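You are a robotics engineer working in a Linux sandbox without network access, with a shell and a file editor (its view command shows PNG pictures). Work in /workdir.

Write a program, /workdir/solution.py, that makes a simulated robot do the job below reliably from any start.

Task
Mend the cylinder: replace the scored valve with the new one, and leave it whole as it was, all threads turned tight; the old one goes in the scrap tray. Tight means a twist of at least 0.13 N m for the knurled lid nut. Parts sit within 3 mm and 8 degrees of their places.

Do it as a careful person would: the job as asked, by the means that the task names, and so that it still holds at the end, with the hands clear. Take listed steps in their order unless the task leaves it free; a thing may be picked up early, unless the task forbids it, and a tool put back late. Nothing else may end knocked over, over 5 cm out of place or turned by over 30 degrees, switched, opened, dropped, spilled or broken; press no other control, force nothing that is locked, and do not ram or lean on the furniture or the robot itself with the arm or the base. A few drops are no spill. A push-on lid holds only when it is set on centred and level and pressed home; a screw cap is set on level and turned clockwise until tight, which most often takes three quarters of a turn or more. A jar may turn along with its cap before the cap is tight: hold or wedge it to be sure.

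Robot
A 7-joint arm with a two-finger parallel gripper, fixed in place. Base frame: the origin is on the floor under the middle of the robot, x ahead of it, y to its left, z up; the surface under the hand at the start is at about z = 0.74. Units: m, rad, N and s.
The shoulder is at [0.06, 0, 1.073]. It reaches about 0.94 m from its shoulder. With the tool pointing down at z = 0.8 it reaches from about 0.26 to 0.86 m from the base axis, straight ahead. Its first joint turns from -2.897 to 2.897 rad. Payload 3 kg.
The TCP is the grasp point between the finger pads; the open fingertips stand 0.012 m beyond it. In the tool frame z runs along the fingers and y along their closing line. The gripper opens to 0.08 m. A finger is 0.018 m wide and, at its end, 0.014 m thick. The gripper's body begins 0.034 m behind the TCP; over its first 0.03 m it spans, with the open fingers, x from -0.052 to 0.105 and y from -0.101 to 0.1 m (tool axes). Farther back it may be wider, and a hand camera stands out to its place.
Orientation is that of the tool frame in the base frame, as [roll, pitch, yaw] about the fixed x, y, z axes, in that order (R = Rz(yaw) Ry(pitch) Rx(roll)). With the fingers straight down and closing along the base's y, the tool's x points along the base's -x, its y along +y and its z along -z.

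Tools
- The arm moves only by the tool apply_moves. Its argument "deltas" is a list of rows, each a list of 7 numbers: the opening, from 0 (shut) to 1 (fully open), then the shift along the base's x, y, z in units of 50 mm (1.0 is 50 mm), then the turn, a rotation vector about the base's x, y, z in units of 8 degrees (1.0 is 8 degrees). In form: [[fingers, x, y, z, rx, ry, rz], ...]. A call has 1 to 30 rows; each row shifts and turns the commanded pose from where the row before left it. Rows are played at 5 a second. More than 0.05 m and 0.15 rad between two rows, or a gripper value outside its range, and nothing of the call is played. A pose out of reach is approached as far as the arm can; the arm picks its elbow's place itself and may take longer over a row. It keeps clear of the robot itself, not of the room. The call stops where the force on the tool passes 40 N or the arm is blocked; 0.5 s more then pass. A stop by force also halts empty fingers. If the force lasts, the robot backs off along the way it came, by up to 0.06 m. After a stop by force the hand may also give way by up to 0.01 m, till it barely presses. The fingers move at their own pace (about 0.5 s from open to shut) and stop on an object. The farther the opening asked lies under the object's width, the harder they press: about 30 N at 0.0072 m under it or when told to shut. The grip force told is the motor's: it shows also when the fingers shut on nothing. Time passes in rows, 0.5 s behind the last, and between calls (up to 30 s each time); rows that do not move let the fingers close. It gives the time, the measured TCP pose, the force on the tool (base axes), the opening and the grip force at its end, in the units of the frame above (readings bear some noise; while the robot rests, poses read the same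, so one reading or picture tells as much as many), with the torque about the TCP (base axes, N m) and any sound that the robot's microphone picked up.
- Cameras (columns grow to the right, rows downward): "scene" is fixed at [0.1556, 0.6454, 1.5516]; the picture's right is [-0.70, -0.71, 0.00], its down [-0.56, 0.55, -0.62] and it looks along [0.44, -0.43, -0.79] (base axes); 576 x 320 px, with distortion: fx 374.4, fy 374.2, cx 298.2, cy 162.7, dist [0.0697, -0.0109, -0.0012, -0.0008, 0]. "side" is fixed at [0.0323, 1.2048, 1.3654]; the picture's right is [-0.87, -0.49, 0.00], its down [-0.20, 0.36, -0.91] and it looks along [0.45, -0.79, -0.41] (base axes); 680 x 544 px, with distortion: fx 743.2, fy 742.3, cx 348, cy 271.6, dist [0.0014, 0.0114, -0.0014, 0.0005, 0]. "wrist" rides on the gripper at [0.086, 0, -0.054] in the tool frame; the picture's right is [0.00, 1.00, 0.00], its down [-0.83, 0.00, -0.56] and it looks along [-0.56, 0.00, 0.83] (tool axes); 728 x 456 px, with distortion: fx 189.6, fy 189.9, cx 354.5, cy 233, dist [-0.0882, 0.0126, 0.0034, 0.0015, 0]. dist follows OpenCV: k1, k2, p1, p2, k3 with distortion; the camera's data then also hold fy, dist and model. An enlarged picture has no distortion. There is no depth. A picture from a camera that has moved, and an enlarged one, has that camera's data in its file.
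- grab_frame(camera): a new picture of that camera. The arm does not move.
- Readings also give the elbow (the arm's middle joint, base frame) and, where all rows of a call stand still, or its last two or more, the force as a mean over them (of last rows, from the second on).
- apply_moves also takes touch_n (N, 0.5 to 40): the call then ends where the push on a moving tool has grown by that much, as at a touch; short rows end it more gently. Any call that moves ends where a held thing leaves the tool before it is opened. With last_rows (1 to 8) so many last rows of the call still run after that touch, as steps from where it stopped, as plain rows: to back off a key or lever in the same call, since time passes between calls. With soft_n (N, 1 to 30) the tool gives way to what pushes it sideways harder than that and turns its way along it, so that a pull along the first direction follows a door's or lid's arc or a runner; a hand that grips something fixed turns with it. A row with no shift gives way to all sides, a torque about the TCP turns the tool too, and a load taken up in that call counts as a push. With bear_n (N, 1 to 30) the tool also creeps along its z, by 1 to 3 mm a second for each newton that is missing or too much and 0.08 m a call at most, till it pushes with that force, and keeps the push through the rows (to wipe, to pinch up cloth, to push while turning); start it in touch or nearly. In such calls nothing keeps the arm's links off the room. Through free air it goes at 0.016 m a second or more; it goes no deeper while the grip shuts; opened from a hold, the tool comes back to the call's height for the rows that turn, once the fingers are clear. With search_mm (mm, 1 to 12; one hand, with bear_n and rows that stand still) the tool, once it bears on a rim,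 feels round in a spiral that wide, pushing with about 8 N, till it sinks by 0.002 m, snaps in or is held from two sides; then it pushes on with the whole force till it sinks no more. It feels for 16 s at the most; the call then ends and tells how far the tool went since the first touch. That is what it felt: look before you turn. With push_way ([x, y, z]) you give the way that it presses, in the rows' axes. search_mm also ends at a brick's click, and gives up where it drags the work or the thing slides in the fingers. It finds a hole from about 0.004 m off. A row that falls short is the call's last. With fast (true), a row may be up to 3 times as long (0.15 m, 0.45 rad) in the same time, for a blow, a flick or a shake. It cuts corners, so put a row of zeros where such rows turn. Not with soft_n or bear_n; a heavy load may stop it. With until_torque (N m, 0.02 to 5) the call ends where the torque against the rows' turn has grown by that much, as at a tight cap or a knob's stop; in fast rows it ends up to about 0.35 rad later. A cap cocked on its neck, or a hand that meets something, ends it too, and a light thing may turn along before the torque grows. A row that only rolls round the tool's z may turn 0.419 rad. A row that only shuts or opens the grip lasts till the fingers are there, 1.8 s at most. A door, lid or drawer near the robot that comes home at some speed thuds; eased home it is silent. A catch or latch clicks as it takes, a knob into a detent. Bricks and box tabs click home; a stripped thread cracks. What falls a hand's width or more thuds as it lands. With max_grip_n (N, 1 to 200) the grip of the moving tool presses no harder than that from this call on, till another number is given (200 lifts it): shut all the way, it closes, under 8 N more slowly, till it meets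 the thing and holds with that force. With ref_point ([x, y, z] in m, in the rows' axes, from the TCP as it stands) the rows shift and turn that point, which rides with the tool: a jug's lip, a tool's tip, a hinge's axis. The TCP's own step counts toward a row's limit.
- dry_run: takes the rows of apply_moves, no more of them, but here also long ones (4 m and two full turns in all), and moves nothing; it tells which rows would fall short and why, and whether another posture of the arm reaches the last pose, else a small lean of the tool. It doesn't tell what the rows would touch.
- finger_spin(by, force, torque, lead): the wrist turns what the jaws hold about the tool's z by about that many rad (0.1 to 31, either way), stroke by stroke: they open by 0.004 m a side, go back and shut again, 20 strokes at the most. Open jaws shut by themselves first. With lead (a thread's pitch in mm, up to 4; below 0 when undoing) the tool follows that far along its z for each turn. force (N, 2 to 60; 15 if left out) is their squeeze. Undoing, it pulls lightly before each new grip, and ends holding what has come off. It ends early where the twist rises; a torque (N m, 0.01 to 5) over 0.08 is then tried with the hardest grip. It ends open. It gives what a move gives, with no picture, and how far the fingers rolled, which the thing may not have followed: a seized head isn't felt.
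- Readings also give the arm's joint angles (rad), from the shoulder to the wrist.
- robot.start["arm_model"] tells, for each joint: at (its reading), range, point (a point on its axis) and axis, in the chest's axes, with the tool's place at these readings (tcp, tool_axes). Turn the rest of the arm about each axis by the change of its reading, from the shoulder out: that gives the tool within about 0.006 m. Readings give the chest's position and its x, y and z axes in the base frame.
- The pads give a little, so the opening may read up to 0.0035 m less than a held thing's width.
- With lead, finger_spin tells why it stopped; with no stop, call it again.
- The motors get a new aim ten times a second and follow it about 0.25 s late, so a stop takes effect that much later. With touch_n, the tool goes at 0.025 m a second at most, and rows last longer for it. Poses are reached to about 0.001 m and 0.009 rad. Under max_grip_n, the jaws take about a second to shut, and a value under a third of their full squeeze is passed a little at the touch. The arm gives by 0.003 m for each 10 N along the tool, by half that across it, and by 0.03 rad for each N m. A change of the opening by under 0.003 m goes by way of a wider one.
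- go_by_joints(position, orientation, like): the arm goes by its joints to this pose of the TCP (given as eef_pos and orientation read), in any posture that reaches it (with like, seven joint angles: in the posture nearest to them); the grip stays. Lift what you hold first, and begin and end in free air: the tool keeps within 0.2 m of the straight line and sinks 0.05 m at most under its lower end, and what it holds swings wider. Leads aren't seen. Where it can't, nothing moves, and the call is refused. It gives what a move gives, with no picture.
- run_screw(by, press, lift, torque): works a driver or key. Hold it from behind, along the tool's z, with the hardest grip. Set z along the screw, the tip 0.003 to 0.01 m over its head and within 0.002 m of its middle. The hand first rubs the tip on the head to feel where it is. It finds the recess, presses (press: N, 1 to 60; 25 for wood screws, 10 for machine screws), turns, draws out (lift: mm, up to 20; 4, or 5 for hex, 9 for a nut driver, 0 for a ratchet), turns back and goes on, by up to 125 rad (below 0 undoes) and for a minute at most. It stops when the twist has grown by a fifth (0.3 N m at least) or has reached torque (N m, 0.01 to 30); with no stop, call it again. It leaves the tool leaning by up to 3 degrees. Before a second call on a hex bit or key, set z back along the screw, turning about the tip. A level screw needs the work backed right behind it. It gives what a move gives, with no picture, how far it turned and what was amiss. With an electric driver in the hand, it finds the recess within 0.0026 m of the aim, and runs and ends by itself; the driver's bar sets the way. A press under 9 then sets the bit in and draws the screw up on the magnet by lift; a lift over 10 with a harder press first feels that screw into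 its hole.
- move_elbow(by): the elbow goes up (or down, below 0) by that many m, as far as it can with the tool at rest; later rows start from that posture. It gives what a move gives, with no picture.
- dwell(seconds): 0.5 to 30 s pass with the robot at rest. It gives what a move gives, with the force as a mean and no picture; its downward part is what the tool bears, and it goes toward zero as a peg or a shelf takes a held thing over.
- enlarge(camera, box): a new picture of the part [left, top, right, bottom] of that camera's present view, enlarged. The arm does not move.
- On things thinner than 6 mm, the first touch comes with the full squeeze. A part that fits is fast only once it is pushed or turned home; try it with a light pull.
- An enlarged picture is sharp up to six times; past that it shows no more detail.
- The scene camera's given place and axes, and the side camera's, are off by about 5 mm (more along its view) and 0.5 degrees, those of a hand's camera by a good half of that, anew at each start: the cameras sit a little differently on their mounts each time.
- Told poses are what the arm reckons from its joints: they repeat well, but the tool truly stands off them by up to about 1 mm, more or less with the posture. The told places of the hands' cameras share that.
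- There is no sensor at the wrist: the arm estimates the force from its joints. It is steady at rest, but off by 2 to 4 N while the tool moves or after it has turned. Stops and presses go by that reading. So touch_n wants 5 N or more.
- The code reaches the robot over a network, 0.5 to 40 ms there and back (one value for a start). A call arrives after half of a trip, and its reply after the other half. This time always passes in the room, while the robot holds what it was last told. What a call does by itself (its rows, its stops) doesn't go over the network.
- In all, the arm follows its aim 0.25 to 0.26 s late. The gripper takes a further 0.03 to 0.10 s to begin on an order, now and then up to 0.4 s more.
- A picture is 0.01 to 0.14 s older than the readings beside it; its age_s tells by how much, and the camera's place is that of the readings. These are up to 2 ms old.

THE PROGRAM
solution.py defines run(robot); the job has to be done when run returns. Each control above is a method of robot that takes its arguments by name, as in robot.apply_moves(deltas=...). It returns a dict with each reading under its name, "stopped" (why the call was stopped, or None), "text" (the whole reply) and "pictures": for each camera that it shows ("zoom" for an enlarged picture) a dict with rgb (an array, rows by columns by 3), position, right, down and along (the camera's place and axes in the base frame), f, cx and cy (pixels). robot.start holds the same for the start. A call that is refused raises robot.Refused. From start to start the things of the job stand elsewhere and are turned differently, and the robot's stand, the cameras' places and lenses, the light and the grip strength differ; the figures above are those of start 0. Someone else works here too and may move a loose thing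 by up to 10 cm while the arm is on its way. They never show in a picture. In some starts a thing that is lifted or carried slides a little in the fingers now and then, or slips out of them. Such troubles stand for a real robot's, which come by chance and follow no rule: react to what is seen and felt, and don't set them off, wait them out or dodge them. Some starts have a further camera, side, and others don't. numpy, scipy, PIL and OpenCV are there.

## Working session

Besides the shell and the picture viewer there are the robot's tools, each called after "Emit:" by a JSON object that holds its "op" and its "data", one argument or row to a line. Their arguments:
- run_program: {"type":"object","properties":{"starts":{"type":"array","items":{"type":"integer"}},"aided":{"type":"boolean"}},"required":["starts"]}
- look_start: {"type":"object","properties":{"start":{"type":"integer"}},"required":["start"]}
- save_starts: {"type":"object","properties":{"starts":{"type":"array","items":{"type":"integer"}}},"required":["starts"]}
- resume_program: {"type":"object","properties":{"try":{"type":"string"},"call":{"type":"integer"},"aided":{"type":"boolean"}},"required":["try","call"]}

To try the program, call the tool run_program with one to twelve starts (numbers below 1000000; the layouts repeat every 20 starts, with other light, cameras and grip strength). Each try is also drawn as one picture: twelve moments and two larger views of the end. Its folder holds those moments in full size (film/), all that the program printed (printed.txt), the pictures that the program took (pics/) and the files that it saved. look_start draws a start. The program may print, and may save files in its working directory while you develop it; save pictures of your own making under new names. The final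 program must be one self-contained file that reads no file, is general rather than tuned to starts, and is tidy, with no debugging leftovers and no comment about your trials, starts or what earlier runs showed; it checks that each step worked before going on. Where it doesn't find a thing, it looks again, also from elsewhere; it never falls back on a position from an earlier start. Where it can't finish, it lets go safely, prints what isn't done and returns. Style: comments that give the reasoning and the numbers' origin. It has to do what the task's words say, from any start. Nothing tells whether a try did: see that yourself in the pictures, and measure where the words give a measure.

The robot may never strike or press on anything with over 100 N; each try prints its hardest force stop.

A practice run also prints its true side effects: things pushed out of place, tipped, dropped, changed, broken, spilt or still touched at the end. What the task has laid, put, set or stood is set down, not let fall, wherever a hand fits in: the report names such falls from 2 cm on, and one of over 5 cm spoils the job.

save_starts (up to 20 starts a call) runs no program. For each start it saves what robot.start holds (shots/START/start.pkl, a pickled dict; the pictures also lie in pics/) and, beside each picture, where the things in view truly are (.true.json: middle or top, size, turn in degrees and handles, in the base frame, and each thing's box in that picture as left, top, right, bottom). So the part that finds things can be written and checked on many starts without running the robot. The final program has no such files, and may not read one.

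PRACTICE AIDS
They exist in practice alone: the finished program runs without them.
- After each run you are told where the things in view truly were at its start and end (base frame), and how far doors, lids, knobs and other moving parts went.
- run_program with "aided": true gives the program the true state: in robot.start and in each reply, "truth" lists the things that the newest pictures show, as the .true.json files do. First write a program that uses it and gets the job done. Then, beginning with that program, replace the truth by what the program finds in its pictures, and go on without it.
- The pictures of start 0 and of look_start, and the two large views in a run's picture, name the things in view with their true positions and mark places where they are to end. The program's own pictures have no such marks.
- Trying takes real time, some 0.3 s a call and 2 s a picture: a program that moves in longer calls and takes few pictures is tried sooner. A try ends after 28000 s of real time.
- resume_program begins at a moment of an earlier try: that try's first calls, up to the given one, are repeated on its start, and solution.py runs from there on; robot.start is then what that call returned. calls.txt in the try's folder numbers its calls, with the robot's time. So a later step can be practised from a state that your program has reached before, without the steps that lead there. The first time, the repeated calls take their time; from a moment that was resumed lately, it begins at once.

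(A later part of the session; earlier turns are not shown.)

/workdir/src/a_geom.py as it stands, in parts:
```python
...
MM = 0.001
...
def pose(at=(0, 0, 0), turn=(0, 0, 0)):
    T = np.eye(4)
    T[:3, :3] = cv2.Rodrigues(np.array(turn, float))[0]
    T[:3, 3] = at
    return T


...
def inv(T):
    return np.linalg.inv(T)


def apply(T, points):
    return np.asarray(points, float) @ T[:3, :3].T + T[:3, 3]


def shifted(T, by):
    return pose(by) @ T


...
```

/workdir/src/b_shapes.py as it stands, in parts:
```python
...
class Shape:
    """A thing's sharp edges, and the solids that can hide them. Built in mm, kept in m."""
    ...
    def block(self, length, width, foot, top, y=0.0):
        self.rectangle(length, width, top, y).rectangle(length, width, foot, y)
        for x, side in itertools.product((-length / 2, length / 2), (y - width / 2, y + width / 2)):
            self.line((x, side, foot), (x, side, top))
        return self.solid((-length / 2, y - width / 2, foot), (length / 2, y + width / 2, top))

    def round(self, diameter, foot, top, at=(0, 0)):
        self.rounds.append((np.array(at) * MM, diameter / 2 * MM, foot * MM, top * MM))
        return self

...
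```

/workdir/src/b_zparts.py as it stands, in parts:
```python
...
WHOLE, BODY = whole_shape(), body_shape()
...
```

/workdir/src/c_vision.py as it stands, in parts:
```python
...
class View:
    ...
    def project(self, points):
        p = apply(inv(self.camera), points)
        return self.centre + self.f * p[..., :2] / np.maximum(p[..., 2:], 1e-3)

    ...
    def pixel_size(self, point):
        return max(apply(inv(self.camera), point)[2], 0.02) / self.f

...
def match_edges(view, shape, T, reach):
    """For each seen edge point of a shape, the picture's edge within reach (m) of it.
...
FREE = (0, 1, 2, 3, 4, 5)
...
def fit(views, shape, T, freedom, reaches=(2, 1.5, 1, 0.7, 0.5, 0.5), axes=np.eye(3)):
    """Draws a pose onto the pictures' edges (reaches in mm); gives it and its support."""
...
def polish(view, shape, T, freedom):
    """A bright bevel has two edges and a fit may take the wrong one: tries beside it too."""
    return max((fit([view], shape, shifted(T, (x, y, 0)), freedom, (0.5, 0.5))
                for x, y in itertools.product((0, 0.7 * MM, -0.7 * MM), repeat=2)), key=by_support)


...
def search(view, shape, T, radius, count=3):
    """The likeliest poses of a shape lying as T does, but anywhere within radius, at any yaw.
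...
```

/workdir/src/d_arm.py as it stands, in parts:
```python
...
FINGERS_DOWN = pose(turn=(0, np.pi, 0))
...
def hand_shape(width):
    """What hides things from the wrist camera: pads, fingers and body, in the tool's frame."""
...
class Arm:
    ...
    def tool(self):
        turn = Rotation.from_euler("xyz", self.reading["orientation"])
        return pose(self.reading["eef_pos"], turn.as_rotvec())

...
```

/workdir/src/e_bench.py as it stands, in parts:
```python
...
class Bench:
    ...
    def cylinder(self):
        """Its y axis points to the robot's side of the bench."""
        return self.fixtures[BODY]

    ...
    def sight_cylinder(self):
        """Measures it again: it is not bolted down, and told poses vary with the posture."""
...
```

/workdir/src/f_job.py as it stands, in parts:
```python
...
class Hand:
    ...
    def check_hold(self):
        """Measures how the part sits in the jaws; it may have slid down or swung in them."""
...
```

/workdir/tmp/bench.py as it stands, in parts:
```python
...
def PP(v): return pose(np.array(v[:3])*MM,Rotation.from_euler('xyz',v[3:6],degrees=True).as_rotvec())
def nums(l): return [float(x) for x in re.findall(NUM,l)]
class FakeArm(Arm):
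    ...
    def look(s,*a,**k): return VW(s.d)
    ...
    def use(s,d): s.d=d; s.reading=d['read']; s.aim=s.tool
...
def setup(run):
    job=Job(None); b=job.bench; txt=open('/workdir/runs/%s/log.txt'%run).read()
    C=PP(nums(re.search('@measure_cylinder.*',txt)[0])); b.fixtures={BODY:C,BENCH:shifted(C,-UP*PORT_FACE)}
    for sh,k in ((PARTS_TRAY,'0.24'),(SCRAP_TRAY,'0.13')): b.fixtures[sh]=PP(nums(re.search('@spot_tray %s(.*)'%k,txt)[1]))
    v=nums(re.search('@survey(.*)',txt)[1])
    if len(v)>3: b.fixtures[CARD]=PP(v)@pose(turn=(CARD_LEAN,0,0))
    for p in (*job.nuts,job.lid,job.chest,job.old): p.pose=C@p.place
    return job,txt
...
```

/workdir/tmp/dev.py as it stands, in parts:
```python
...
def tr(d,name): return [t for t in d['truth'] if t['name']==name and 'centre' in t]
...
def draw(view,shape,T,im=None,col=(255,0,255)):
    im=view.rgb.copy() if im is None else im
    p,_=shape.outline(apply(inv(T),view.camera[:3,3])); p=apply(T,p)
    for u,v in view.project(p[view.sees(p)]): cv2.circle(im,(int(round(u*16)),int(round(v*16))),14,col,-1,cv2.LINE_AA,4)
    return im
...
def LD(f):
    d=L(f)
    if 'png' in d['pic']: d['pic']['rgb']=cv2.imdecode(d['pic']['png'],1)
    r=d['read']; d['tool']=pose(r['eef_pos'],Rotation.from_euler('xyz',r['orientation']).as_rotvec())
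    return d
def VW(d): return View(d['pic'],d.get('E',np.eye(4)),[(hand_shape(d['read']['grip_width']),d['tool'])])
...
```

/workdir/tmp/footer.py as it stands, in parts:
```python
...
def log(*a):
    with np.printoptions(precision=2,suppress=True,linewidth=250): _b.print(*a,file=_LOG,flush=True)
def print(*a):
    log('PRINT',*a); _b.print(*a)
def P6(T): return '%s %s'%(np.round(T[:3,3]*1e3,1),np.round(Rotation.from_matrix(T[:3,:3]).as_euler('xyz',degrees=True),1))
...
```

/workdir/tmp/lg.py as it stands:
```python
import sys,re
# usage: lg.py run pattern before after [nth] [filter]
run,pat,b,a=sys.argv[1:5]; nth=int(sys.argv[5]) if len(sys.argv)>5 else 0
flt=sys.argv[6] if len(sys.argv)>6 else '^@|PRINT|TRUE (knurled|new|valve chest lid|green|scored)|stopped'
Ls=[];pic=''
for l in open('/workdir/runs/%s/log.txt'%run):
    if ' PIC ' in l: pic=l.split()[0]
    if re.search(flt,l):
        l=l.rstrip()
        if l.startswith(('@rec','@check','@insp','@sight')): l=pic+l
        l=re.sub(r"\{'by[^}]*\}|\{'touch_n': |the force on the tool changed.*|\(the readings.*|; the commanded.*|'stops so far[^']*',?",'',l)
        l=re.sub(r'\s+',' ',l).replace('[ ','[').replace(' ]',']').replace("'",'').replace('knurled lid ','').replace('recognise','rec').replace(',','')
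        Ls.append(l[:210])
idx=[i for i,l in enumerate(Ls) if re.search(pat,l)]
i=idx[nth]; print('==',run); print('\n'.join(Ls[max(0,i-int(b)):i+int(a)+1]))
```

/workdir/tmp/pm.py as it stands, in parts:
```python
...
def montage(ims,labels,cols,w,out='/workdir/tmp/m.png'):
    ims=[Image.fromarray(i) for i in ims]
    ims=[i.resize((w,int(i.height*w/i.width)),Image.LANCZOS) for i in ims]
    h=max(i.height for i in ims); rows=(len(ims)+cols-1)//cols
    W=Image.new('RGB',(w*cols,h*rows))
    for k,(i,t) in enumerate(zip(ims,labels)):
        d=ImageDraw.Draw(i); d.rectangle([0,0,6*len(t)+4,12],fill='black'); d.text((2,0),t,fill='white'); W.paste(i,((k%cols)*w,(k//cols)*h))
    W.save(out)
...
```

```bash
cd /workdir && for s in 6 9; do python tmp/lg.py 013_start$s '@inspect nut' 0 24 0 '^@(sight_cyl|seat|insp|resists)|PRINT|TRUE (lagged|valve chest lid)' | cut -c1-130; done; cat > tmp/t.py <<'E'
exec(open('tmp/bench.py').read().split("if __name__")[0])
ims=[];lb=[]
for run,ns in (('013_start9',(341,417)),('013_start6',(394,492))):
  job,txt=setup(run)
  for n in ns:
    d=LD('runs/%s/v%03d.pkl'%(run,n)); job.arm.use(d); job.nuts[0].pose=job.nuts[1].pose=None; v=job.bench.look()
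    T=PP(nums(re.search(r'#%d PIC.*\n(?:.*TRUE.*\n)*@sight_cylinder(.*)'%n,txt)[1]))
    ims.append(draw(v,BODY,T)); lb.append('%s %d'%(run,n))
montage(ims,lb,2,728)
E
python tmp/t.py
```

```text
== 013_start6
#470@inspect nut 0.83 [0.2 -0.5 0.1] [0.7 0.4 0.]
#492@sight_cylinder [600. -255.2 802.5] [0. 0. 44.6] 0.8
@seat nut (0 0) [0.5 -0.1 4.1] [-0.1 -0. -0.1]
@resists 2
 TRUE lagged steam cylinder 0.6 -0.253 0.789 -135.0 0
 TRUE valve chest lid 0.6 -0.253 0.824 -134.0 0
@resists 1
 TRUE lagged steam cylinder 0.6 -0.253 0.789 -134.0 0
 TRUE lagged steam cylinder 0.6 -0.253 0.789 -135.0 0
 TRUE lagged steam cylinder 0.6 -0.253 0.789 -134.0 0
 TRUE lagged steam cylinder 0.6 -0.253 0.789 -135.0 0
@resists 1
 TRUE lagged steam cylinder 0.6 -0.253 0.789 -134.0 0
@resists 2
 TRUE lagged steam cylinder 0.601 -0.253 0.789 -134.0 0
@resists 1
PRINT The nut: it does not come tight.
 TRUE lagged steam cylinder 0.6 -0.253 0.789 -134.0 0
 TRUE valve chest lid 0.6 -0.253 0.824 -133.0 0
 TRUE lagged steam cylinder 0.6 -0.252 0.789 -134.0 0
#647@sight_cylinder [614.1 -235.4 802.5] [0. 0. 46.4] 0.39
@seat nut [0. -0.] [0.3 -0.4 13.3] [-0.1 -0.3 -0.1]
PRINT The nut: it does not go down into its place.
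#773@sight_cylinder [575.6 -253.5 802.5] [0. 0. 45.7] 0.4
@seat nut [0. -0.] [1.3 -0.6 12.9] [0.2 -0.9 0.]
== 013_start9
#394@inspect nut 0.83 [0.3 -0.3 0.3] [1.3 0. -0.]
#417@sight_cylinder [660.6 294.7 801.1] [0. 0. 90.1] 0.33
@seat nut (0 0) [0.2 -0.9 4.6] [-0. -0.1 0.1]
 TRUE valve chest lid 0.652 0.294 0.824 -89.0 0
 TRUE lagged steam cylinder 0.652 0.295 0.789 -90.0 0
 TRUE valve chest lid 0.651 0.295 0.824 -89.0 0
 TRUE lagged steam cylinder 0.651 0.295 0.789 -89.0 0
 TRUE valve chest lid 0.651 0.295 0.824 -88.0 0
@resists 2
 TRUE valve chest lid 0.65 0.295 0.824 -88.0 0
 TRUE lagged steam cylinder 0.65 0.295 0.789 -89.0 0
@resists 3
#487@inspect nut 0.68 [0. 2. 1.4] [4.6 2.4 0.1]
PRINT The nut: it does not sit in its place.
 TRUE valve chest lid 0.649 0.296 0.824 -87.0 0
 TRUE lagged steam cylinder 0.649 0.296 0.789 -88.0 0
#516@sight_cylinder [643.1 320.8 801.1] [0. 0. 92.6] 0.48
@seat nut [0. -0.] [1.1 -0.9 13.3] [0.1 -0.2 -0.1]
PRINT The nut: it does not go down into its place.
#624@sight_cylinder [642. 322.5 801.1] [0. 0. 92.6] 0.47
@seat nut [0. -0.] [0.6 -0.7 13.] [0.1 -0.2 -0.]
PRINT The nut: it does not go down into its place.
#741@sight_cylinder [642.6 321.9 801.1] [0. 0. 92.6] 0.45
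@seat nut [0. -0.] [0.9 -0.6 13.5] [0.1 0.5 0.]
PRINT The nut: it does not go down into its place.
```

View /workdir/tmp/m.png

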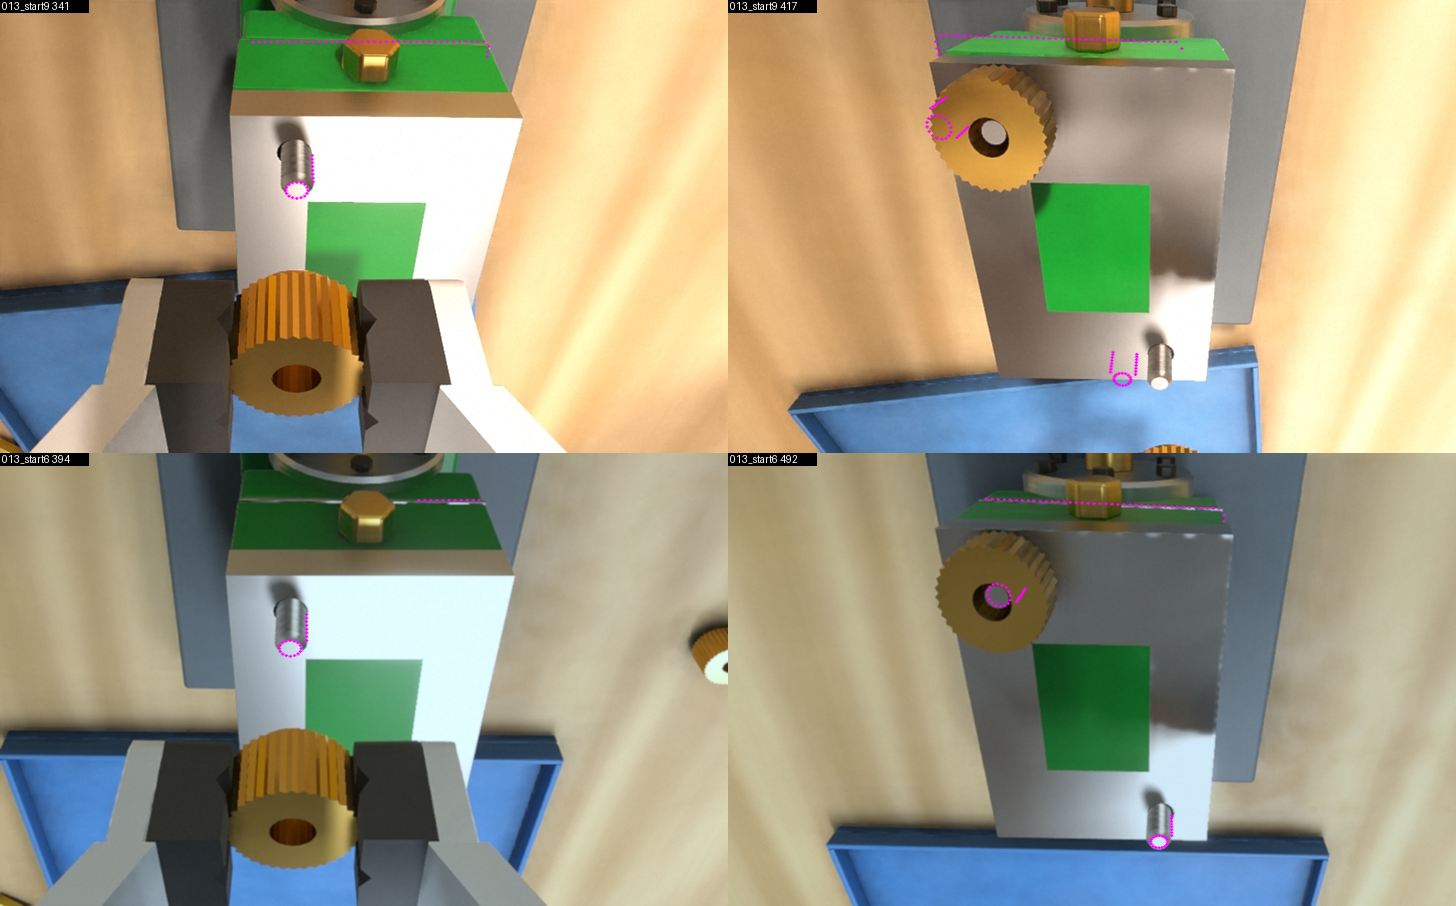

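```bash
cd /workdir && cat > tmp/seats.py <<'E'
import re,glob,sys
for f in sorted(glob.glob('/workdir/runs/%s/log.txt'%sys.argv[1])):
    n=0; sc=None; holds=[]; zs=[]
    for l in open(f):
        if l.startswith('@choose_grasp'): holds=[]; zs=[]
        if l.startswith('@sight_cyl'): sc=l.split()[-1]
        if l.startswith('@check_hold'): holds.append(re.sub(r'\s+',' ',l[re.search(r'\d',l).start():]).strip())
        if re.search(r"seat>feel \{'touch_n': 6",l): zs.append(re.findall(r'\[(.*?)\]',l)[0].split()[-1])
        if l.startswith('@seat '+sys.argv[2]):
            print(f.split('/')[-2],sc,re.sub(r'\s+',' ',l[len(sys.argv[2])+6:]),zs)
            if len(sys.argv)>3: print('      ',holds[0],'|',holds[-1])
        if l.startswith('@inspect '+sys.argv[2]): print('           insp',l[len(sys.argv[2])+9:].strip())
E
python tmp/seats.py '013*' 'new valve' 1; grep -l '@seat new' runs/*/log.txt | wc -l
```

```text
013_start0 0.88  (0, 0) [ 0.4 -0.1 -0.4] [0.2 0.2 0.2]  ['821.']
       0.96 [-0.8 0.6 9.1] [-0.4 -0.8 -0.2] | 0.98 [-1. 0.9 11.7] [-0.7 0.7 -0.5]
           insp 0.89 [-0.5  0.1  1. ] [ 1.9  1.2 -0. ]
013_start1 0.87  (0, 0) [ 1.2 0.2 -0.2] [ 0.1 -0. -0.1]  ['818.6']
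       0.93 [-1.1 -0.4 9.3] [-0.5 0.8 -0.6] | 0.94 [-1.8 -0.4 9.2] [-0.9 0.1 -0.4]
           insp 0.84 [-0.7  0.3  0.8] [ 1.3  0.5 -1.4]
013_start10 0.94  (0, 0) [ 0. -0.2 0.1] [-0.2 -0.2 -0.1]  ['820.1']
       0.97 [-0.8 0.1 8.2] [-0.8 0.9 -1. ] | 0.96 [-0.8 0.4 10.5] [-0. 3.2 0.2]
           insp 0.88 [-0.4  0.2  1. ] [1.7 0.  0.2]
013_start13 0.92  (0, 0) [ 0.3 -0.2 -0.5] [0. 0.2 0. ]  ['820.2', '817.6']
       0.98 [ 0.1 -0.6 8.4] [-0. 0.4 0. ] | 0.97 [-0.8 0. 9.3] [-0.2 -0.2 -0.6]
           insp 0.92 [-0.7 -0.   0.6] [ 2.7 -0.1  0. ]
013_start18 0.88  (0, 0) [ 0.3 -0.4 0.1] [-0.1 -0.1 -0.1]  ['826.5', '824.4']
       0.97 [-1.4 -0.1 15.4] [ 0. -1.8 -0.3] | 0.95 [-0.8 0. 14.5] [ 0.7 -0.5 -0.6]
           insp 0.91 [-0.3 -0.2  0. ] [ 0.6 -1.1 -0.1]
013_start19 0.89  (0, 0) [-0.8 -0.1 0.6] [ 0.1 -0. -0.4]  ['820.2', '820.2']
       0.96 [-1.2 0.9 8.8] [-0.3 -1.6 -0.7] | 0.94 [-1.6 0.4 9.8] [-0.8 -1.5 -0.2]
           insp 0.87 [-2.  -0.2  0.9] [ 1.2  5.9 -0.7]
013_start19 0.79  (0, 0) [-0.2 0.8 0. ] [ 0. -0. 0.2]  ['819.5']
       0.92 [-2.7 0.3 10.4] [-0.8 5. -0.8] | 0.94 [-2.7 0.1 10. ] [-0.8 5.2 -0.7]
           insp 0.84 [-3.2  0.4  0.9] [ 1.4  5.7 -0.8]
013_start19 0.83  (0, 0) [ 0.3 -0. -0.4] [ 0.1 0.1 -0.2]  ['818.8']
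       0.92 [-3. -0. 9.5] [0.4 5.6 0.5] | 0.93 [-3.1 -0. 9.7] [0.6 5.6 0.6]
           insp 0.85 [-2.9  0.5  1.1] [2.1 5.7 0.3]
013_start19 0.81  (0, 0) [ 0. -0.4 -0.6] [-0.1 0. -0.1]  ['819.4']
       0.92 [-4.2 0.2 10.7] [-0.6 5.4 -0.1] | 0.93 [-3.9 0.3 10.6] [-0.3 5.5 0.1]
           insp 0.82 [-2.7  0.5  1.1] [ 2.1  5.2 -0.8]
013_start19 0.83  (0, 0) [-0.4 -0.6 0.2] [0. 0. 0.3]  ['819.5']
       0.92 [-2.5 0.2 9.7] [-0.7 5.4 -0.6] | 0.94 [-3.2 0.3 9.8] [-0.8 5.4 -0.6]
           insp 0.58 [ 1.6 -0.1  1.3] [1.  3.7 0.4]
013_start2 0.86  (0, 0) [0.6 0.1 0. ] [-0.1 -0.1 -0.2]  ['818.8']
       0.95 [-0.3 -0.4 8.8] [1. 0.8 1.3] | 0.95 [ 0. -0.7 9. ] [0.7 0.7 0.9]
           insp 0.88 [-0.1  0.2 -0.4] [ 1.3 -1.2  0.8]
013_start3 0.94  (0, 0) [ 0. -0.1 1.2] [-0.1 0.1 -0.1]  ['826.4']
       0.96 [-0.8 0.1 15. ] [-0.4 -0.8 0. ] | 0.97 [-1.3 -0.4 15.5] [-0.3 -0.5 0. ]
           insp 0.89 [0.4 0.3 0. ] [ 0.6 -1.5  0.9]
013_start4 0.83  (0, 0) [0.5 0.1 0.9] [ 0.4 -0.1 0.1]  ['820.6']
       0.96 [-1.7 -0.5 9.9] [-0.6 -1. -0.6] | 0.96 [-2.8 -0.4 9.9] [-0.6 -0.6 -0. ]
           insp 0.91 [-0.1  0.3  0.4] [ 1.2 -0.7 -0.1]
013_start6 0.86  (0, 0) [ 0.2 -0. -0.1] [-0.1 0. 0.1]  ['818.3']
       0.94 [-1.7 0.9 8.8] [-0.6 -1.4 -1. ] | 0.95 [-0.3 -0.4 8.4] [-0.3 -0.6 0.6]
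           insp 0.87 [-0.1  0.1 -0.5] [-0.  -0.4  0.1]
013_start9 0.88  (0, 0) [0.6 0.4 1.2] [-0. -0.2 0. ]  ['818.5']
       0.96 [0. 1.4 8.8] [-0.1 1.4 -0.1] | 0.96 [-2.2 1.4 8.7] [-1.4 1. -0.7]
           insp 0.93 [-0.5  0.3  0.3] [ 1.7 -0.2 -0. ]
12
```

```bash
cd /workdir && python tmp/seats.py '013*' 'chest' | paste - - ; python tmp/seats.py '013*' 'lid' | paste - -
```

```text
013_start0 0.91  (0, 0) [ 0.8 -0.8 -0.8] [-0. -0. 0.1]  ['820.7']	           insp 0.88 [-0.  -0.5  0.1] [0.5 0.4 0.2]
013_start1 0.92  (0, 0) [ 0.7 -0.2 -0.2] [-0.2 0.1 0.2]  ['816.8']	           insp 0.79 [-0.2  0.3  0.4] [1.  0.1 0. ]
013_start10 0.91  (0, 0) [ 0.2 -0.5 -0.2] [0.1 0.1 0.1]  ['822.5']	           insp 0.86 [-0.1 -0.5 -0.2] [0.7 0.1 0.2]
013_start13 0.91  (0, 0) [ 0.6 0.2 -0.3] [-0.1 0.1 0. ]  ['816.']	           insp 0.95 [-0.5  0.4 -0.1] [ 0.2  0.3 -0. ]
013_start18 0.9  (0, 0) [ 0.3 -0.3 -0.3] [ 0. -0.3 0.2]  ['817.']	           insp 0.87 [-0.  -0.2 -0.2] [0.2 0.3 0.1]
013_start19 0.91  [0. 0.] [ 1. -0.2 0.3] [-0.1 -0.2 -0.2]  ['852.4', '851.9', '817.5']	           insp 0.75 [-0.1 -0.3  0.5] [ 0.9  0.9 -0.6]
013_start2 0.79  (0, 0) [ 0.9 -0.3 -0.6] [-0. -0.1 0.1]  ['826.', '816.4']	           insp 0.87 [ 0.  -0.1 -0.2] [0.2 0.1 0.2]
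013_start3 0.89  [0. 0.] [ 0.9 -0.5 -0.8] [-0.1 0.1 0.2]  ['829.7', '833.3', '816.1']	           insp 0.87 [ 0.2 -0.3 -0.4] [0.1 0.4 0.1]
013_start4 0.84  (0, 0) [ 0.3 -0.1 -0.9] [ 0.1 -0. 0.1]  ['817.2']	           insp 0.87 [-0.3  0.5 -0.2] [-0.   0.1  0.2]
013_start6 0.86  (0, 0) [ 0.9 0. -0.7] [-0.3 0.2 0.1]  ['817.1']	           insp 0.81 [0.1 0.1 0.4] [ 0.8  0.6 -0.1]
013_start9 0.84  (0, 0) [-0.1 -0.6 -0.2] [ 0.1 -0. 0.1]  ['815.6']	           insp 0.88 [-0.3 -0.5 -0.4] [ 0.3  0.1 -0.1]
013_start0 0.85  (0, 0) [ 0.4 -0.4 0. ] [0. 0. 0.1]  ['833.8']	           insp 0.95 [0.4 0.  0.4] [0.4 0.4 0.9]
013_start1 0.78  (0, 0) [ 0.2 0. -0.1] [0.1 0.1 0. ]  ['833.4']	           insp 0.84 [-0.9  0.3  0.6] [ 0.9 -0.2 -0.2]
013_start10 0.89  (0, 0) [0.4 0.1 0. ] [0.1 0. 0.2]  ['838.2']	           insp 0.93 [ 0.5 -0.1  0.2] [0.4 0.1 0.9]
013_start13 0.68  (0, 0) [ 0.3 -0.3 0.1] [0.1 0.2 0.1]  ['833.3']	           insp 0.95 [0.2 0.2 0.1] [ 0.1 -0.1  0.6]
013_start18 0.71  (0, 0) [ 0.5 -0. 0.1] [0. 0.2 0.2]  ['833.2']	           insp 0.92 [ 0.2 -0.4  0.2] [0.  0.1 0.5]
013_start19 0.62  (0, 0) [-0.1 0.1 0.7] [0.5 0.1 0.1]  ['834.4']	           insp 0.86 [-0.7  0.4  1. ] [ 0.8  1.2 -0.1]
013_start2 0.84  (0, 0) [-0.3 -0.5 0.4] [-0.1 0. -0.1]  ['833.8']	           insp 0.94 [-0.1 -0.3  0.1] [0.2 0.  0.5]
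013_start3 0.82  (0, 0) [ 0.2 -0.4 -0. ] [ 0.1 -0.2 0.1]  ['833.2']	           insp 0.93 [-0.4 -0.3  0.1] [-0.1  0.1 -0. ]
013_start4 0.66  (0, 0) [ 0.3 -0.1 0.2] [ 0.1 0. -0.1]  ['851.5', '834.2']	           insp 0.95 [-0.1 -0.2  0. ] [ 0.1 -0.  -0.5]
013_start6 0.71  (0, 0) [-0.7 -0.5 0.2] [-0. 0.1 -0. ]  ['834.7']	           insp 0.85 [-0.5  0.1  0.6] [ 0.8 -0.4  0.9]
013_start9 0.73  (0, 0) [ 0.1 -0.1 0.7] [-0. -0.1 -0.1]  ['832.4']	           insp 0.93 [-0.3  0.1  0. ] [ 0.1 -0.1  1.1]
```

```bash
cd /workdir && python tmp/lg.py 013_start19 '@seat new' 16 26 0 '^@|PRINT|TRUE new|seat>feel' | cut -c1-150; grep '@measure' runs/013_start19/log.txt
```

```text
== 013_start19
#228 fit_on>seat>feel 10} t 525.9 [707.2 -149.3 824.7] [-3.126 -0.021 -2.356] F [0.4 1.1 -4.4] Tz 0.13 w 0.0213 42.3 q7 -0.944
 TRUE new valve 0.706 -0.15 0.816 45.0 1
 TRUE new valve 0.706 -0.149 0.816 45.0 1
 TRUE new valve 0.706 -0.15 0.816 44.0 1
 TRUE new valve 0.707 -0.149 0.816 44.0 1
 TRUE new valve 0.706 -0.149 0.817 44.0 1
 TRUE new valve 0.706 -0.15 0.816 45.0 1
#235@check_hold new valve 0.94 [-1.6 0.4 9.8] [-0.8 -1.5 -0.2]
 TRUE new valve 0.705 -0.15 0.817 45.0 1
 TRUE new valve 0.705 -0.15 0.818 44.0 2
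 TRUE new valve 0.706 -0.15 0.816 45.0 1
 TRUE new valve 0.706 -0.15 0.817 45.0 2
 TRUE new valve 0.705 -0.151 0.818 44.0 2
#241 fit_on>seat>feel 6} t 536.2 [706. -149.7 820.2] [-3.128 -0.026 -2.365] F [-0.1 -1.5 2.8] Tz -0.04 w 0.0213 42.2 q7 -0.934 [stopped in row 6: 
 TRUE new valve 0.705 -0.151 0.812 44.0 2
 TRUE new valve 0.705 -0.15 0.811 45.0 7
@seat new valve (0 0) [-0.8 -0.1 0.6] [0.1 -0. -0.4]
#251@inspect new valve 0.87 [-2. -0.2 0.9] [1.2 5.9 -0.7]
PRINT The new valve: it does not sit in its place.
#256@rec new valve [707. -148. 810.] (0.88 164 [706.9 -150. 809.8] [0. 0. 48.7])
@choose_grasp new valve -0.36 [706.9 -150. 818.3] [0. -0. 48.7] 0.034
#262@rec new valve [707. -150. 810.] (0.95 111 [706.1 -149.3 809.8] [-0.8 6.5 43.7])
 TRUE new valve 0.705 -0.15 0.831 45.0 7
 TRUE new valve 0.705 -0.15 0.83 45.0 7
#272@check_hold new valve 0.92 [-2.7 0.3 10.4] [-0.8 5. -0.8]
 TRUE new valve 0.706 -0.153 0.84 45.0 2
 TRUE new valve 0.706 -0.153 0.839 45.0 2
#275@check_hold new valve 0.95 [-2. 0.4 10.] [-0.8 5.3 -1.]
#277@sight_cylinder [707.1 -148.3 802.3] [0. 0. 44.9] 0.79
#278 fit_on>seat>feel 10} t 576.9 [706.2 -151.7 826.2] [-3.128 0.093 -2.37] F [0.8 -1.1 0.1] Tz 0.1 w 0.0216 41.7 q7 -1.025
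 TRUE new valve 0.706 -0.152 0.818 45.0 2
 TRUE new valve 0.705 -0.151 0.818 44.0 2
 TRUE new valve 0.704 -0.151 0.817 44.0 2
 TRUE new valve 0.704 -0.151 0.818 44.0 2
#283@check_hold new valve 0.94 [-2.7 0.1 10.] [-0.8 5.2 -0.7]
 TRUE new valve 0.704 -0.151 0.817 45.0 2
 TRUE new valve 0.704 -0.151 0.817 44.0 2
 TRUE new valve 0.704 -0.151 0.818 44.0 2
 TRUE new valve 0.703 -0.151 0.818 45.0 2
#289 fit_on>seat>feel 6} t 585.8 [703.8 -150.4 819.5] [-3.129 0.091 -2.365] F [1.4 -0.3 0.2] Tz -0.04 w 0.0216 42.1 q7 -1.028 [stopped in row 5: 
 TRUE new valve 0.703 -0.151 0.812 45.0 2
 TRUE new valve 0.704 -0.151 0.811 44.0 7
@seat new valve (0 0) [-0.2 0.8 0.] [0. -0. 0.2]
@measure_cylinder [ 707.5 -148.   802.3] [ 0.  0. 45.] [-0.6  2.3 -3.4] [ 0.3 -0.  -0. ] 0.8496942196693692 0.8023 [0.75, 0.87, 0.9, 0.89, 0.4, 0.83]
```

```bash
cd /workdir && cat > tmp/t.py <<'E'
exec(open('tmp/bench.py').read().split("if __name__")[0])
ims=[];lb=[]
run='013_start19'
job,txt=setup(run)
for n in (235,283):
    d=LD('runs/%s/v%03d.pkl'%(run,n)); v=VW(d)
    H=PP(nums(re.search(r'#%d PIC.*\n(?:.*TRUE.*\n)*@check_hold(.*)'%n,txt)[1])[1:])@inv(FINGERS_DOWN)
    T=d['tool']@H; print(P6(T),tr(d,'new valve')[0]['centre'])
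    ims+=[v.rgb[90:370,170:570],draw(v,job.new.shape,T)[90:370,170:570]]; lb+=[str(n)]*2
    ray=T[:3,3]-v.camera[:3,3]; ray/=-ray[2]
    for dz in np.arange(-4,3.1,1):
        T2,s=fit([v],job.new.shape,shifted(T,ray*dz*MM),(0,1,3,4,5),(0.7,.5,.5)); 
        p,nn,q,w=match_edges(v,job.new.shape,T2,.45*MM); r=np.sum((v.project(apply(T2,p))-q)*nn,1)*v.pixel_size(T[:3,3])/MM
        print(dz,round(s,3),round(np.sqrt(np.average(r**2,weights=w)),3),P6(T2))
montage(ims,lb,2,728)
E
python tmp/t.py
```

```text
[ 707.9 -147.6  814.7] [-0.2 -0.4 45.3] [0.706, -0.15, 0.816]
-4.0 0.768 0.193 [ 704.7 -150.9  818.7] [-0.8  1.4 44.9]
-3.0 0.822 0.148 [ 705.9 -149.7  817.7] [ 0.2 -2.1 45.4]
-2.0 0.867 0.148 [ 706.4 -149.2  816.7] [-0.2 -0.  45.4]
-1.0 0.935 0.155 [ 707.1 -148.5  815.7] [-0.1  0.5 45.3]
0.0 0.937 0.131 [ 707.9 -147.7  814.7] [-0.1 -0.4 45.3]
1.0 0.94 0.156 [ 708.9 -146.8  813.7] [ 0.1 -1.  45.3]
2.0 0.839 0.148 [ 709.9 -145.8  812.7] [ 0.2 -2.  45.3]
3.0 0.822 0.178 [ 710.9 -144.7  811.7] [ 0.9 -2.  45.1]
[ 707.4 -148.   816.2] [-0.  -0.2 44.3] [0.704, -0.151, 0.818]
-4.0 0.785 0.19 [ 703.  -152.2  820.2] [-0.3  1.7 43.7]
-3.0 0.843 0.163 [ 704.2 -151.1  819.2] [ 0.1  1.2 44.4]
-2.0 0.902 0.142 [ 705.1 -150.2  818.2] [-0.8  1.7 44.2]
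-1.0 0.917 0.157 [ 706.3 -149.1  817.2] [ 0.   0.3 44.2]
0.0 0.94 0.141 [ 707.5 -148.   816.2] [-0.  -0.2 44.3]
1.0 0.888 0.14 [ 708.7 -146.9  815.2] [-0.1 -0.9 44.4]
2.0 0.784 0.141 [ 710.  -145.8  814.2] [-0.1 -1.9 44.5]
3.0 0.78 0.119 [ 711.7 -144.2  813.2] [-0.3 -1.6 44.3]
```

View /workdir/tmp/m.png

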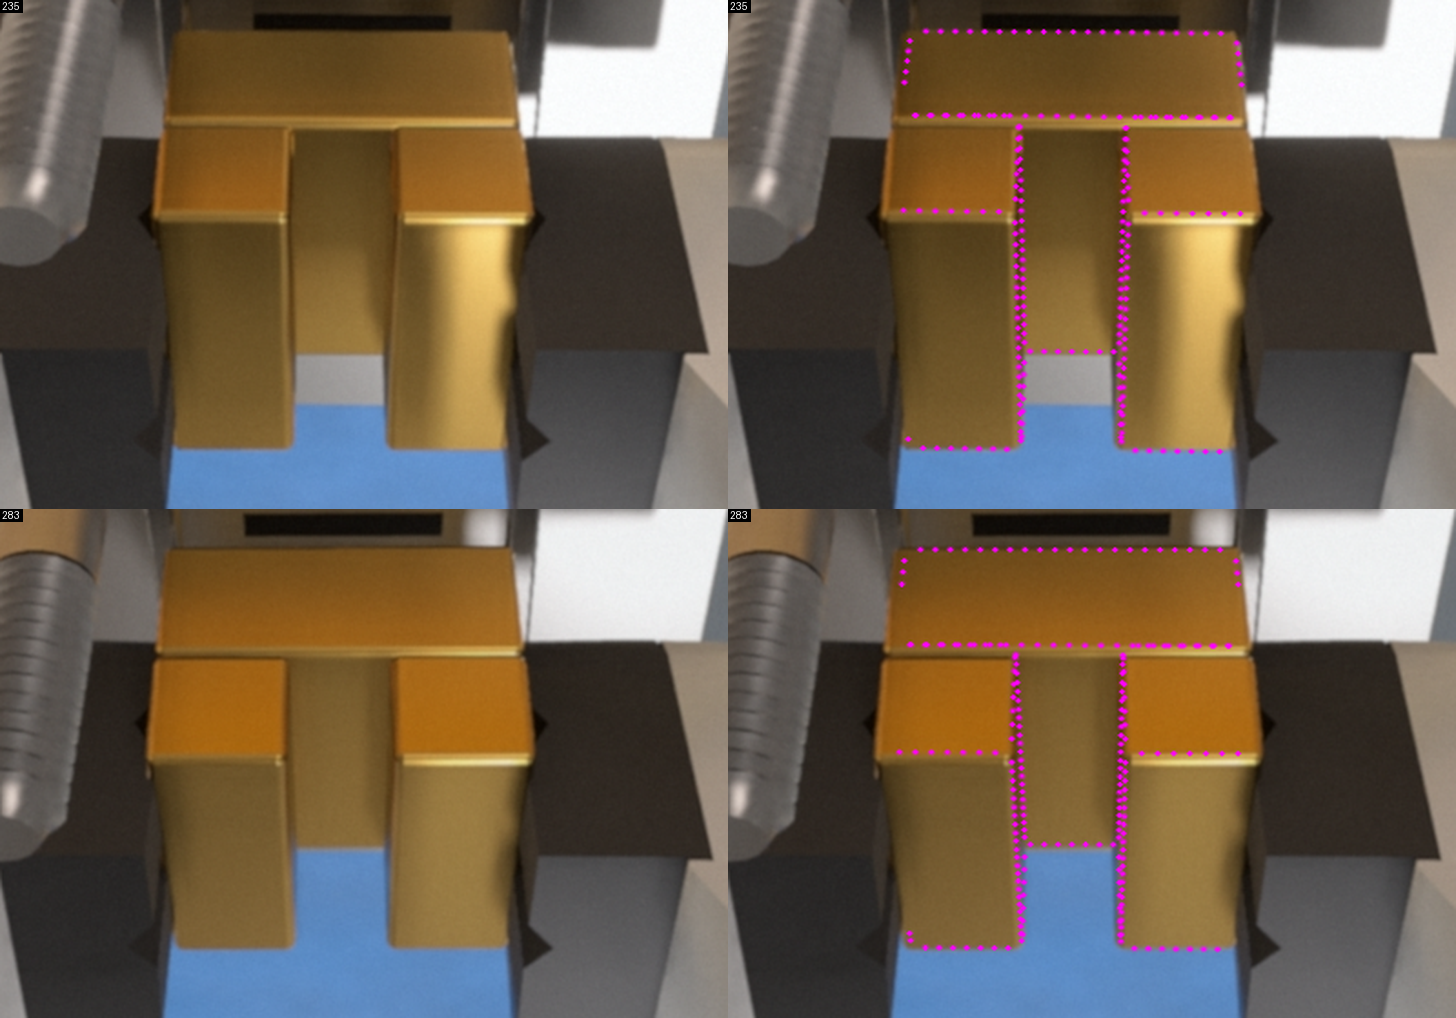

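```bash
cd /workdir && cat > tmp/t7.py <<'E'
exec(open('tmp/bench.py').read().split("if __name__")[0])
def vs(l,w,h,ch=7.5):
    s=Shape((24,22,15)).block(l,w,-h/2,0); y=w/2-ch/2
    return s.block(l,ch,0,h/2,-y).block(l,ch,0,h/2,y)
def TOOL(l):
    a=re.findall(r'\[(.*?)\]',l); return pose(np.array(nums(a[0]))*MM,Rotation.from_euler('xyz',nums(a[1])).as_rotvec())
cases=[]
for f in sorted(glob.glob('runs/013_*')):
    run=f.split('/')[-1]; job,txt=setup(run); pics=[]
    for l in txt.split('\n'):
        if ' PIC ' in l: n=int(l.split()[0][1:])
        if l.startswith('@recognise new valve') and '(' in l: S=PP(nums(l)[-6:]); pics=[]
        if re.match(r'#\d+ take>grip',l): G=TOOL(l); G0=TOOL(prev)
        if re.match(r'#\d+ .* F ',l): prev=l
        if l.startswith('@check_hold new'): pics.append((n,PP(nums(l)[1:])@inv(FINGERS_DOWN)))
        if "seat>feel {'touch_n': 6" in l: touch=TOOL(l)
        if l.startswith('@seat new'):
            cases.append((run,inv(G0)@S,pics,touch[2,3]-job.bench.cylinder[2,3]-.0075)); pics=[]
if __name__=='__main__':
  for run,H0,pics,zt in cases:
    print(run,'prior',H0[[0,2],3]*1e3,'touch z %.1f'%(zt*1e3))
    for n,H in (pics[0],pics[-1]):
        d=LD('runs/%s/v%03d.pkl'%(run,n)); v=VW(d); v.screens=[(hand_shape(.0235),d['tool'])]; tool=d['tool']; o=[]
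        for sh in (vs(23.6,21.7,15),vs(23.7,21.85,14.7)):
            T,s=polish(v,sh,fit([v],sh,tool@H,FREE)[0],FREE); h=inv(tool)@T@FINGERS_DOWN
            o.append('%.2f x%5.1f z%5.1f p%5.1f'%(s,h[0,3]*1e3,h[2,3]*1e3,np.degrees(h[0,2])))
        h=pose(H[:3,3])@FINGERS_DOWN
        T,s=fit([v],sh,tool@h,(0,1,2,5),axes=tool[:3,:3]); h=inv(tool)@T
        o.append('%.2f x%5.1f z%5.1f'%(s,h[0,3]*1e3,h[2,3]*1e3))
        h=pose(H[:3,3])@FINGERS_DOWN; h[2,3]-=(H0[0,3]-h[0,3])/1.39; h[0,3]=H0[0,3]
        T,s=fit([v],sh,tool@h,(1,2,5),axes=tool[:3,:3]); h=inv(tool)@T
        o.append('%.2f z%5.1f'%(s,h[2,3]*1e3))
        print('    ',' | '.join(o))
E
python tmp/t7.py
```

```text
013_start0 prior [-0.14  8.3 ] touch z 11.3
     0.94 x -0.8 z  9.1 p -0.8 | 0.93 x -0.9 z  9.2 p -1.1 | 0.95 x -0.0 z  8.6 | 0.95 z  8.7
     0.98 x -1.0 z 11.7 p  0.8 | 0.97 x -1.4 z 12.0 p  0.1 | 0.97 x -1.4 z 12.0 | 0.96 z 10.8
013_start1 prior [-0.08  8.7 ] touch z 9.0
     0.93 x -0.9 z  9.3 p -0.4 | 0.94 x -1.2 z  9.2 p  0.7 | 0.93 x -0.7 z  9.2 | 0.92 z  8.7
     0.94 x -1.0 z  8.8 p  0.5 | 0.96 x -0.3 z  8.2 p  0.9 | 0.90 x -1.6 z  9.0 | 0.95 z  8.3
013_start10 prior [0.02 7.9 ] touch z 10.5
     0.96 x -1.8 z  9.1 p -1.2 | 0.96 x -0.9 z  8.3 p  0.8 | 0.96 x -0.9 z  8.5 | 0.95 z  7.8
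     0.94 x -1.0 z 10.6 p  3.1 | 0.96 x -0.6 z 10.1 p  3.3 | 0.90 x -0.5 z  9.8 | 0.89 z  9.4
013_start13 prior [-0.2  8.7] touch z 8.8
     0.98 x -0.0 z  8.6 p  0.3 | 0.97 x -0.5 z  8.8 p -0.6 | 0.97 x -0.3 z  8.7 | 0.97 z  8.7
     0.97 x -1.1 z  9.5 p -0.6 | 0.96 x -1.2 z  9.5 p -1.2 | 0.96 x -0.6 z  9.0 | 0.97 z  8.7
013_start18 prior [ 0.11 14.5 ] touch z 14.6
     0.95 x -1.6 z 15.5 p -1.8 | 0.96 x -1.5 z 15.5 p -1.6 | 0.95 x -0.7 z 14.8 | 0.94 z 14.1
     0.96 x -0.5 z 14.3 p -0.3 | 0.95 x -0.4 z 14.2 p -0.1 | 0.95 x -0.2 z 14.1 | 0.94 z 13.8
013_start19 prior [-0.21  8.3 ] touch z 10.4
     0.96 x -0.8 z  8.4 p  0.4 | 0.96 x -0.9 z  8.5 p -0.4 | 0.96 x -0.9 z  8.4 | 0.95 z  7.9
     0.93 x -1.5 z  9.7 p -1.5 | 0.94 x -1.0 z  9.3 p -1.0 | 0.94 x -0.4 z  8.9 | 0.94 z  8.8
013_start19 prior [0.22 9.1 ] touch z 9.7
     0.91 x -2.0 z  9.9 p  5.3 | 0.94 x -1.4 z  9.4 p  5.6 | 0.72 x -0.7 z  7.5 | 0.75 z  6.8
     0.90 x -1.9 z  9.4 p  5.4 | 0.91 x -1.4 z  9.0 p  5.8 | 0.76 x  0.1 z  6.3 | 0.76 z  6.3
013_start19 prior [-0.21  7.8 ] touch z 9.0
     0.90 x -2.5 z  9.1 p  5.8 | 0.94 x -1.7 z  8.5 p  6.2 | 0.67 x -0.0 z  5.6 | 0.66 z  5.8
     0.89 x -2.5 z  9.3 p  5.8 | 0.89 x -2.0 z  8.8 p  6.2 | 0.69 x -0.0 z  5.8 | 0.70 z  5.9
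013_start19 prior [-0.31  7.8 ] touch z 9.6
     0.90 x -3.3 z 10.0 p  5.7 | 0.89 x -2.6 z  9.5 p  6.1 | 0.67 x -2.3 z  7.9 | 0.71 z  6.1
     0.90 x -3.0 z  9.9 p  5.8 | 0.91 x -2.2 z  9.3 p  6.3 | 0.70 x -0.4 z  6.3 | 0.70 z  6.2
013_start19 prior [-0.09  7.5 ] touch z 9.7
     0.90 x -2.1 z  9.4 p  5.6 | 0.94 x -1.3 z  8.8 p  6.0 | 0.71 x -0.9 z  7.1 | 0.69 z  6.3
     0.91 x -2.7 z  9.4 p  5.5 | 0.92 x -2.2 z  9.0 p  5.9 | 0.69 x -0.7 z  6.4 | 0.69 z  5.9
013_start2 prior [0.02 8.5 ] touch z 9.1
     0.95 x -0.5 z  9.0 p  0.7 | 0.96 x -0.1 z  8.7 p  1.0 | 0.95 x -0.8 z  9.1 | 0.95 z  8.6
     0.95 x -0.3 z  9.3 p  0.7 | 0.95 x  0.4 z  8.7 p  1.1 | 0.95 x  0.0 z  9.0 | 0.94 z  9.0
013_start3 prior [-0.3 14.6] touch z 16.8
     0.94 x -1.7 z 15.8 p -0.7 | 0.94 x -2.0 z 16.0 p -1.1 | 0.96 x -1.5 z 15.7 | 0.90 z 14.6
     0.98 x -1.6 z 15.8 p -0.6 | 0.96 x -1.9 z 16.0 p -1.2 | 0.95 x -1.2 z 15.5 | 0.93 z 14.7
013_start4 prior [-0.58  8.6 ] touch z 10.8
     0.96 x -1.8 z 10.0 p -1.2 | 0.96 x -1.8 z  9.8 p  0.1 | 0.97 x -1.5 z  9.6 | 0.96 z  9.1
     0.96 x -2.8 z  9.9 p -0.6 | 0.95 x -2.9 z  9.9 p -1.1 | 0.95 x -2.0 z  9.3 | 0.92 z  8.2
013_start6 prior [-0.03  8.1 ] touch z 8.3
     0.95 x -1.2 z  8.6 p -1.1 | 0.97 x -1.2 z  8.4 p -0.6 | 0.96 x -0.9 z  8.1 | 0.95 z  7.4
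     0.95 x -0.7 z  8.5 p  0.1 | 0.95 x -1.0 z  8.8 p -1.2 | 0.95 x -0.0 z  8.2 | 0.95 z  8.2
013_start9 prior [0.06 8.7 ] touch z 9.9
     0.96 x  0.0 z  8.8 p  1.5 | 0.94 x  0.1 z  8.7 p  1.5 | 0.92 x -0.1 z  8.9 | 0.91 z  8.7
     0.93 x -0.8 z  8.1 p  0.8 | 0.96 x -1.5 z  8.2 p  1.4 | 0.94 x -1.5 z  8.4 | 0.90 z  7.2
```

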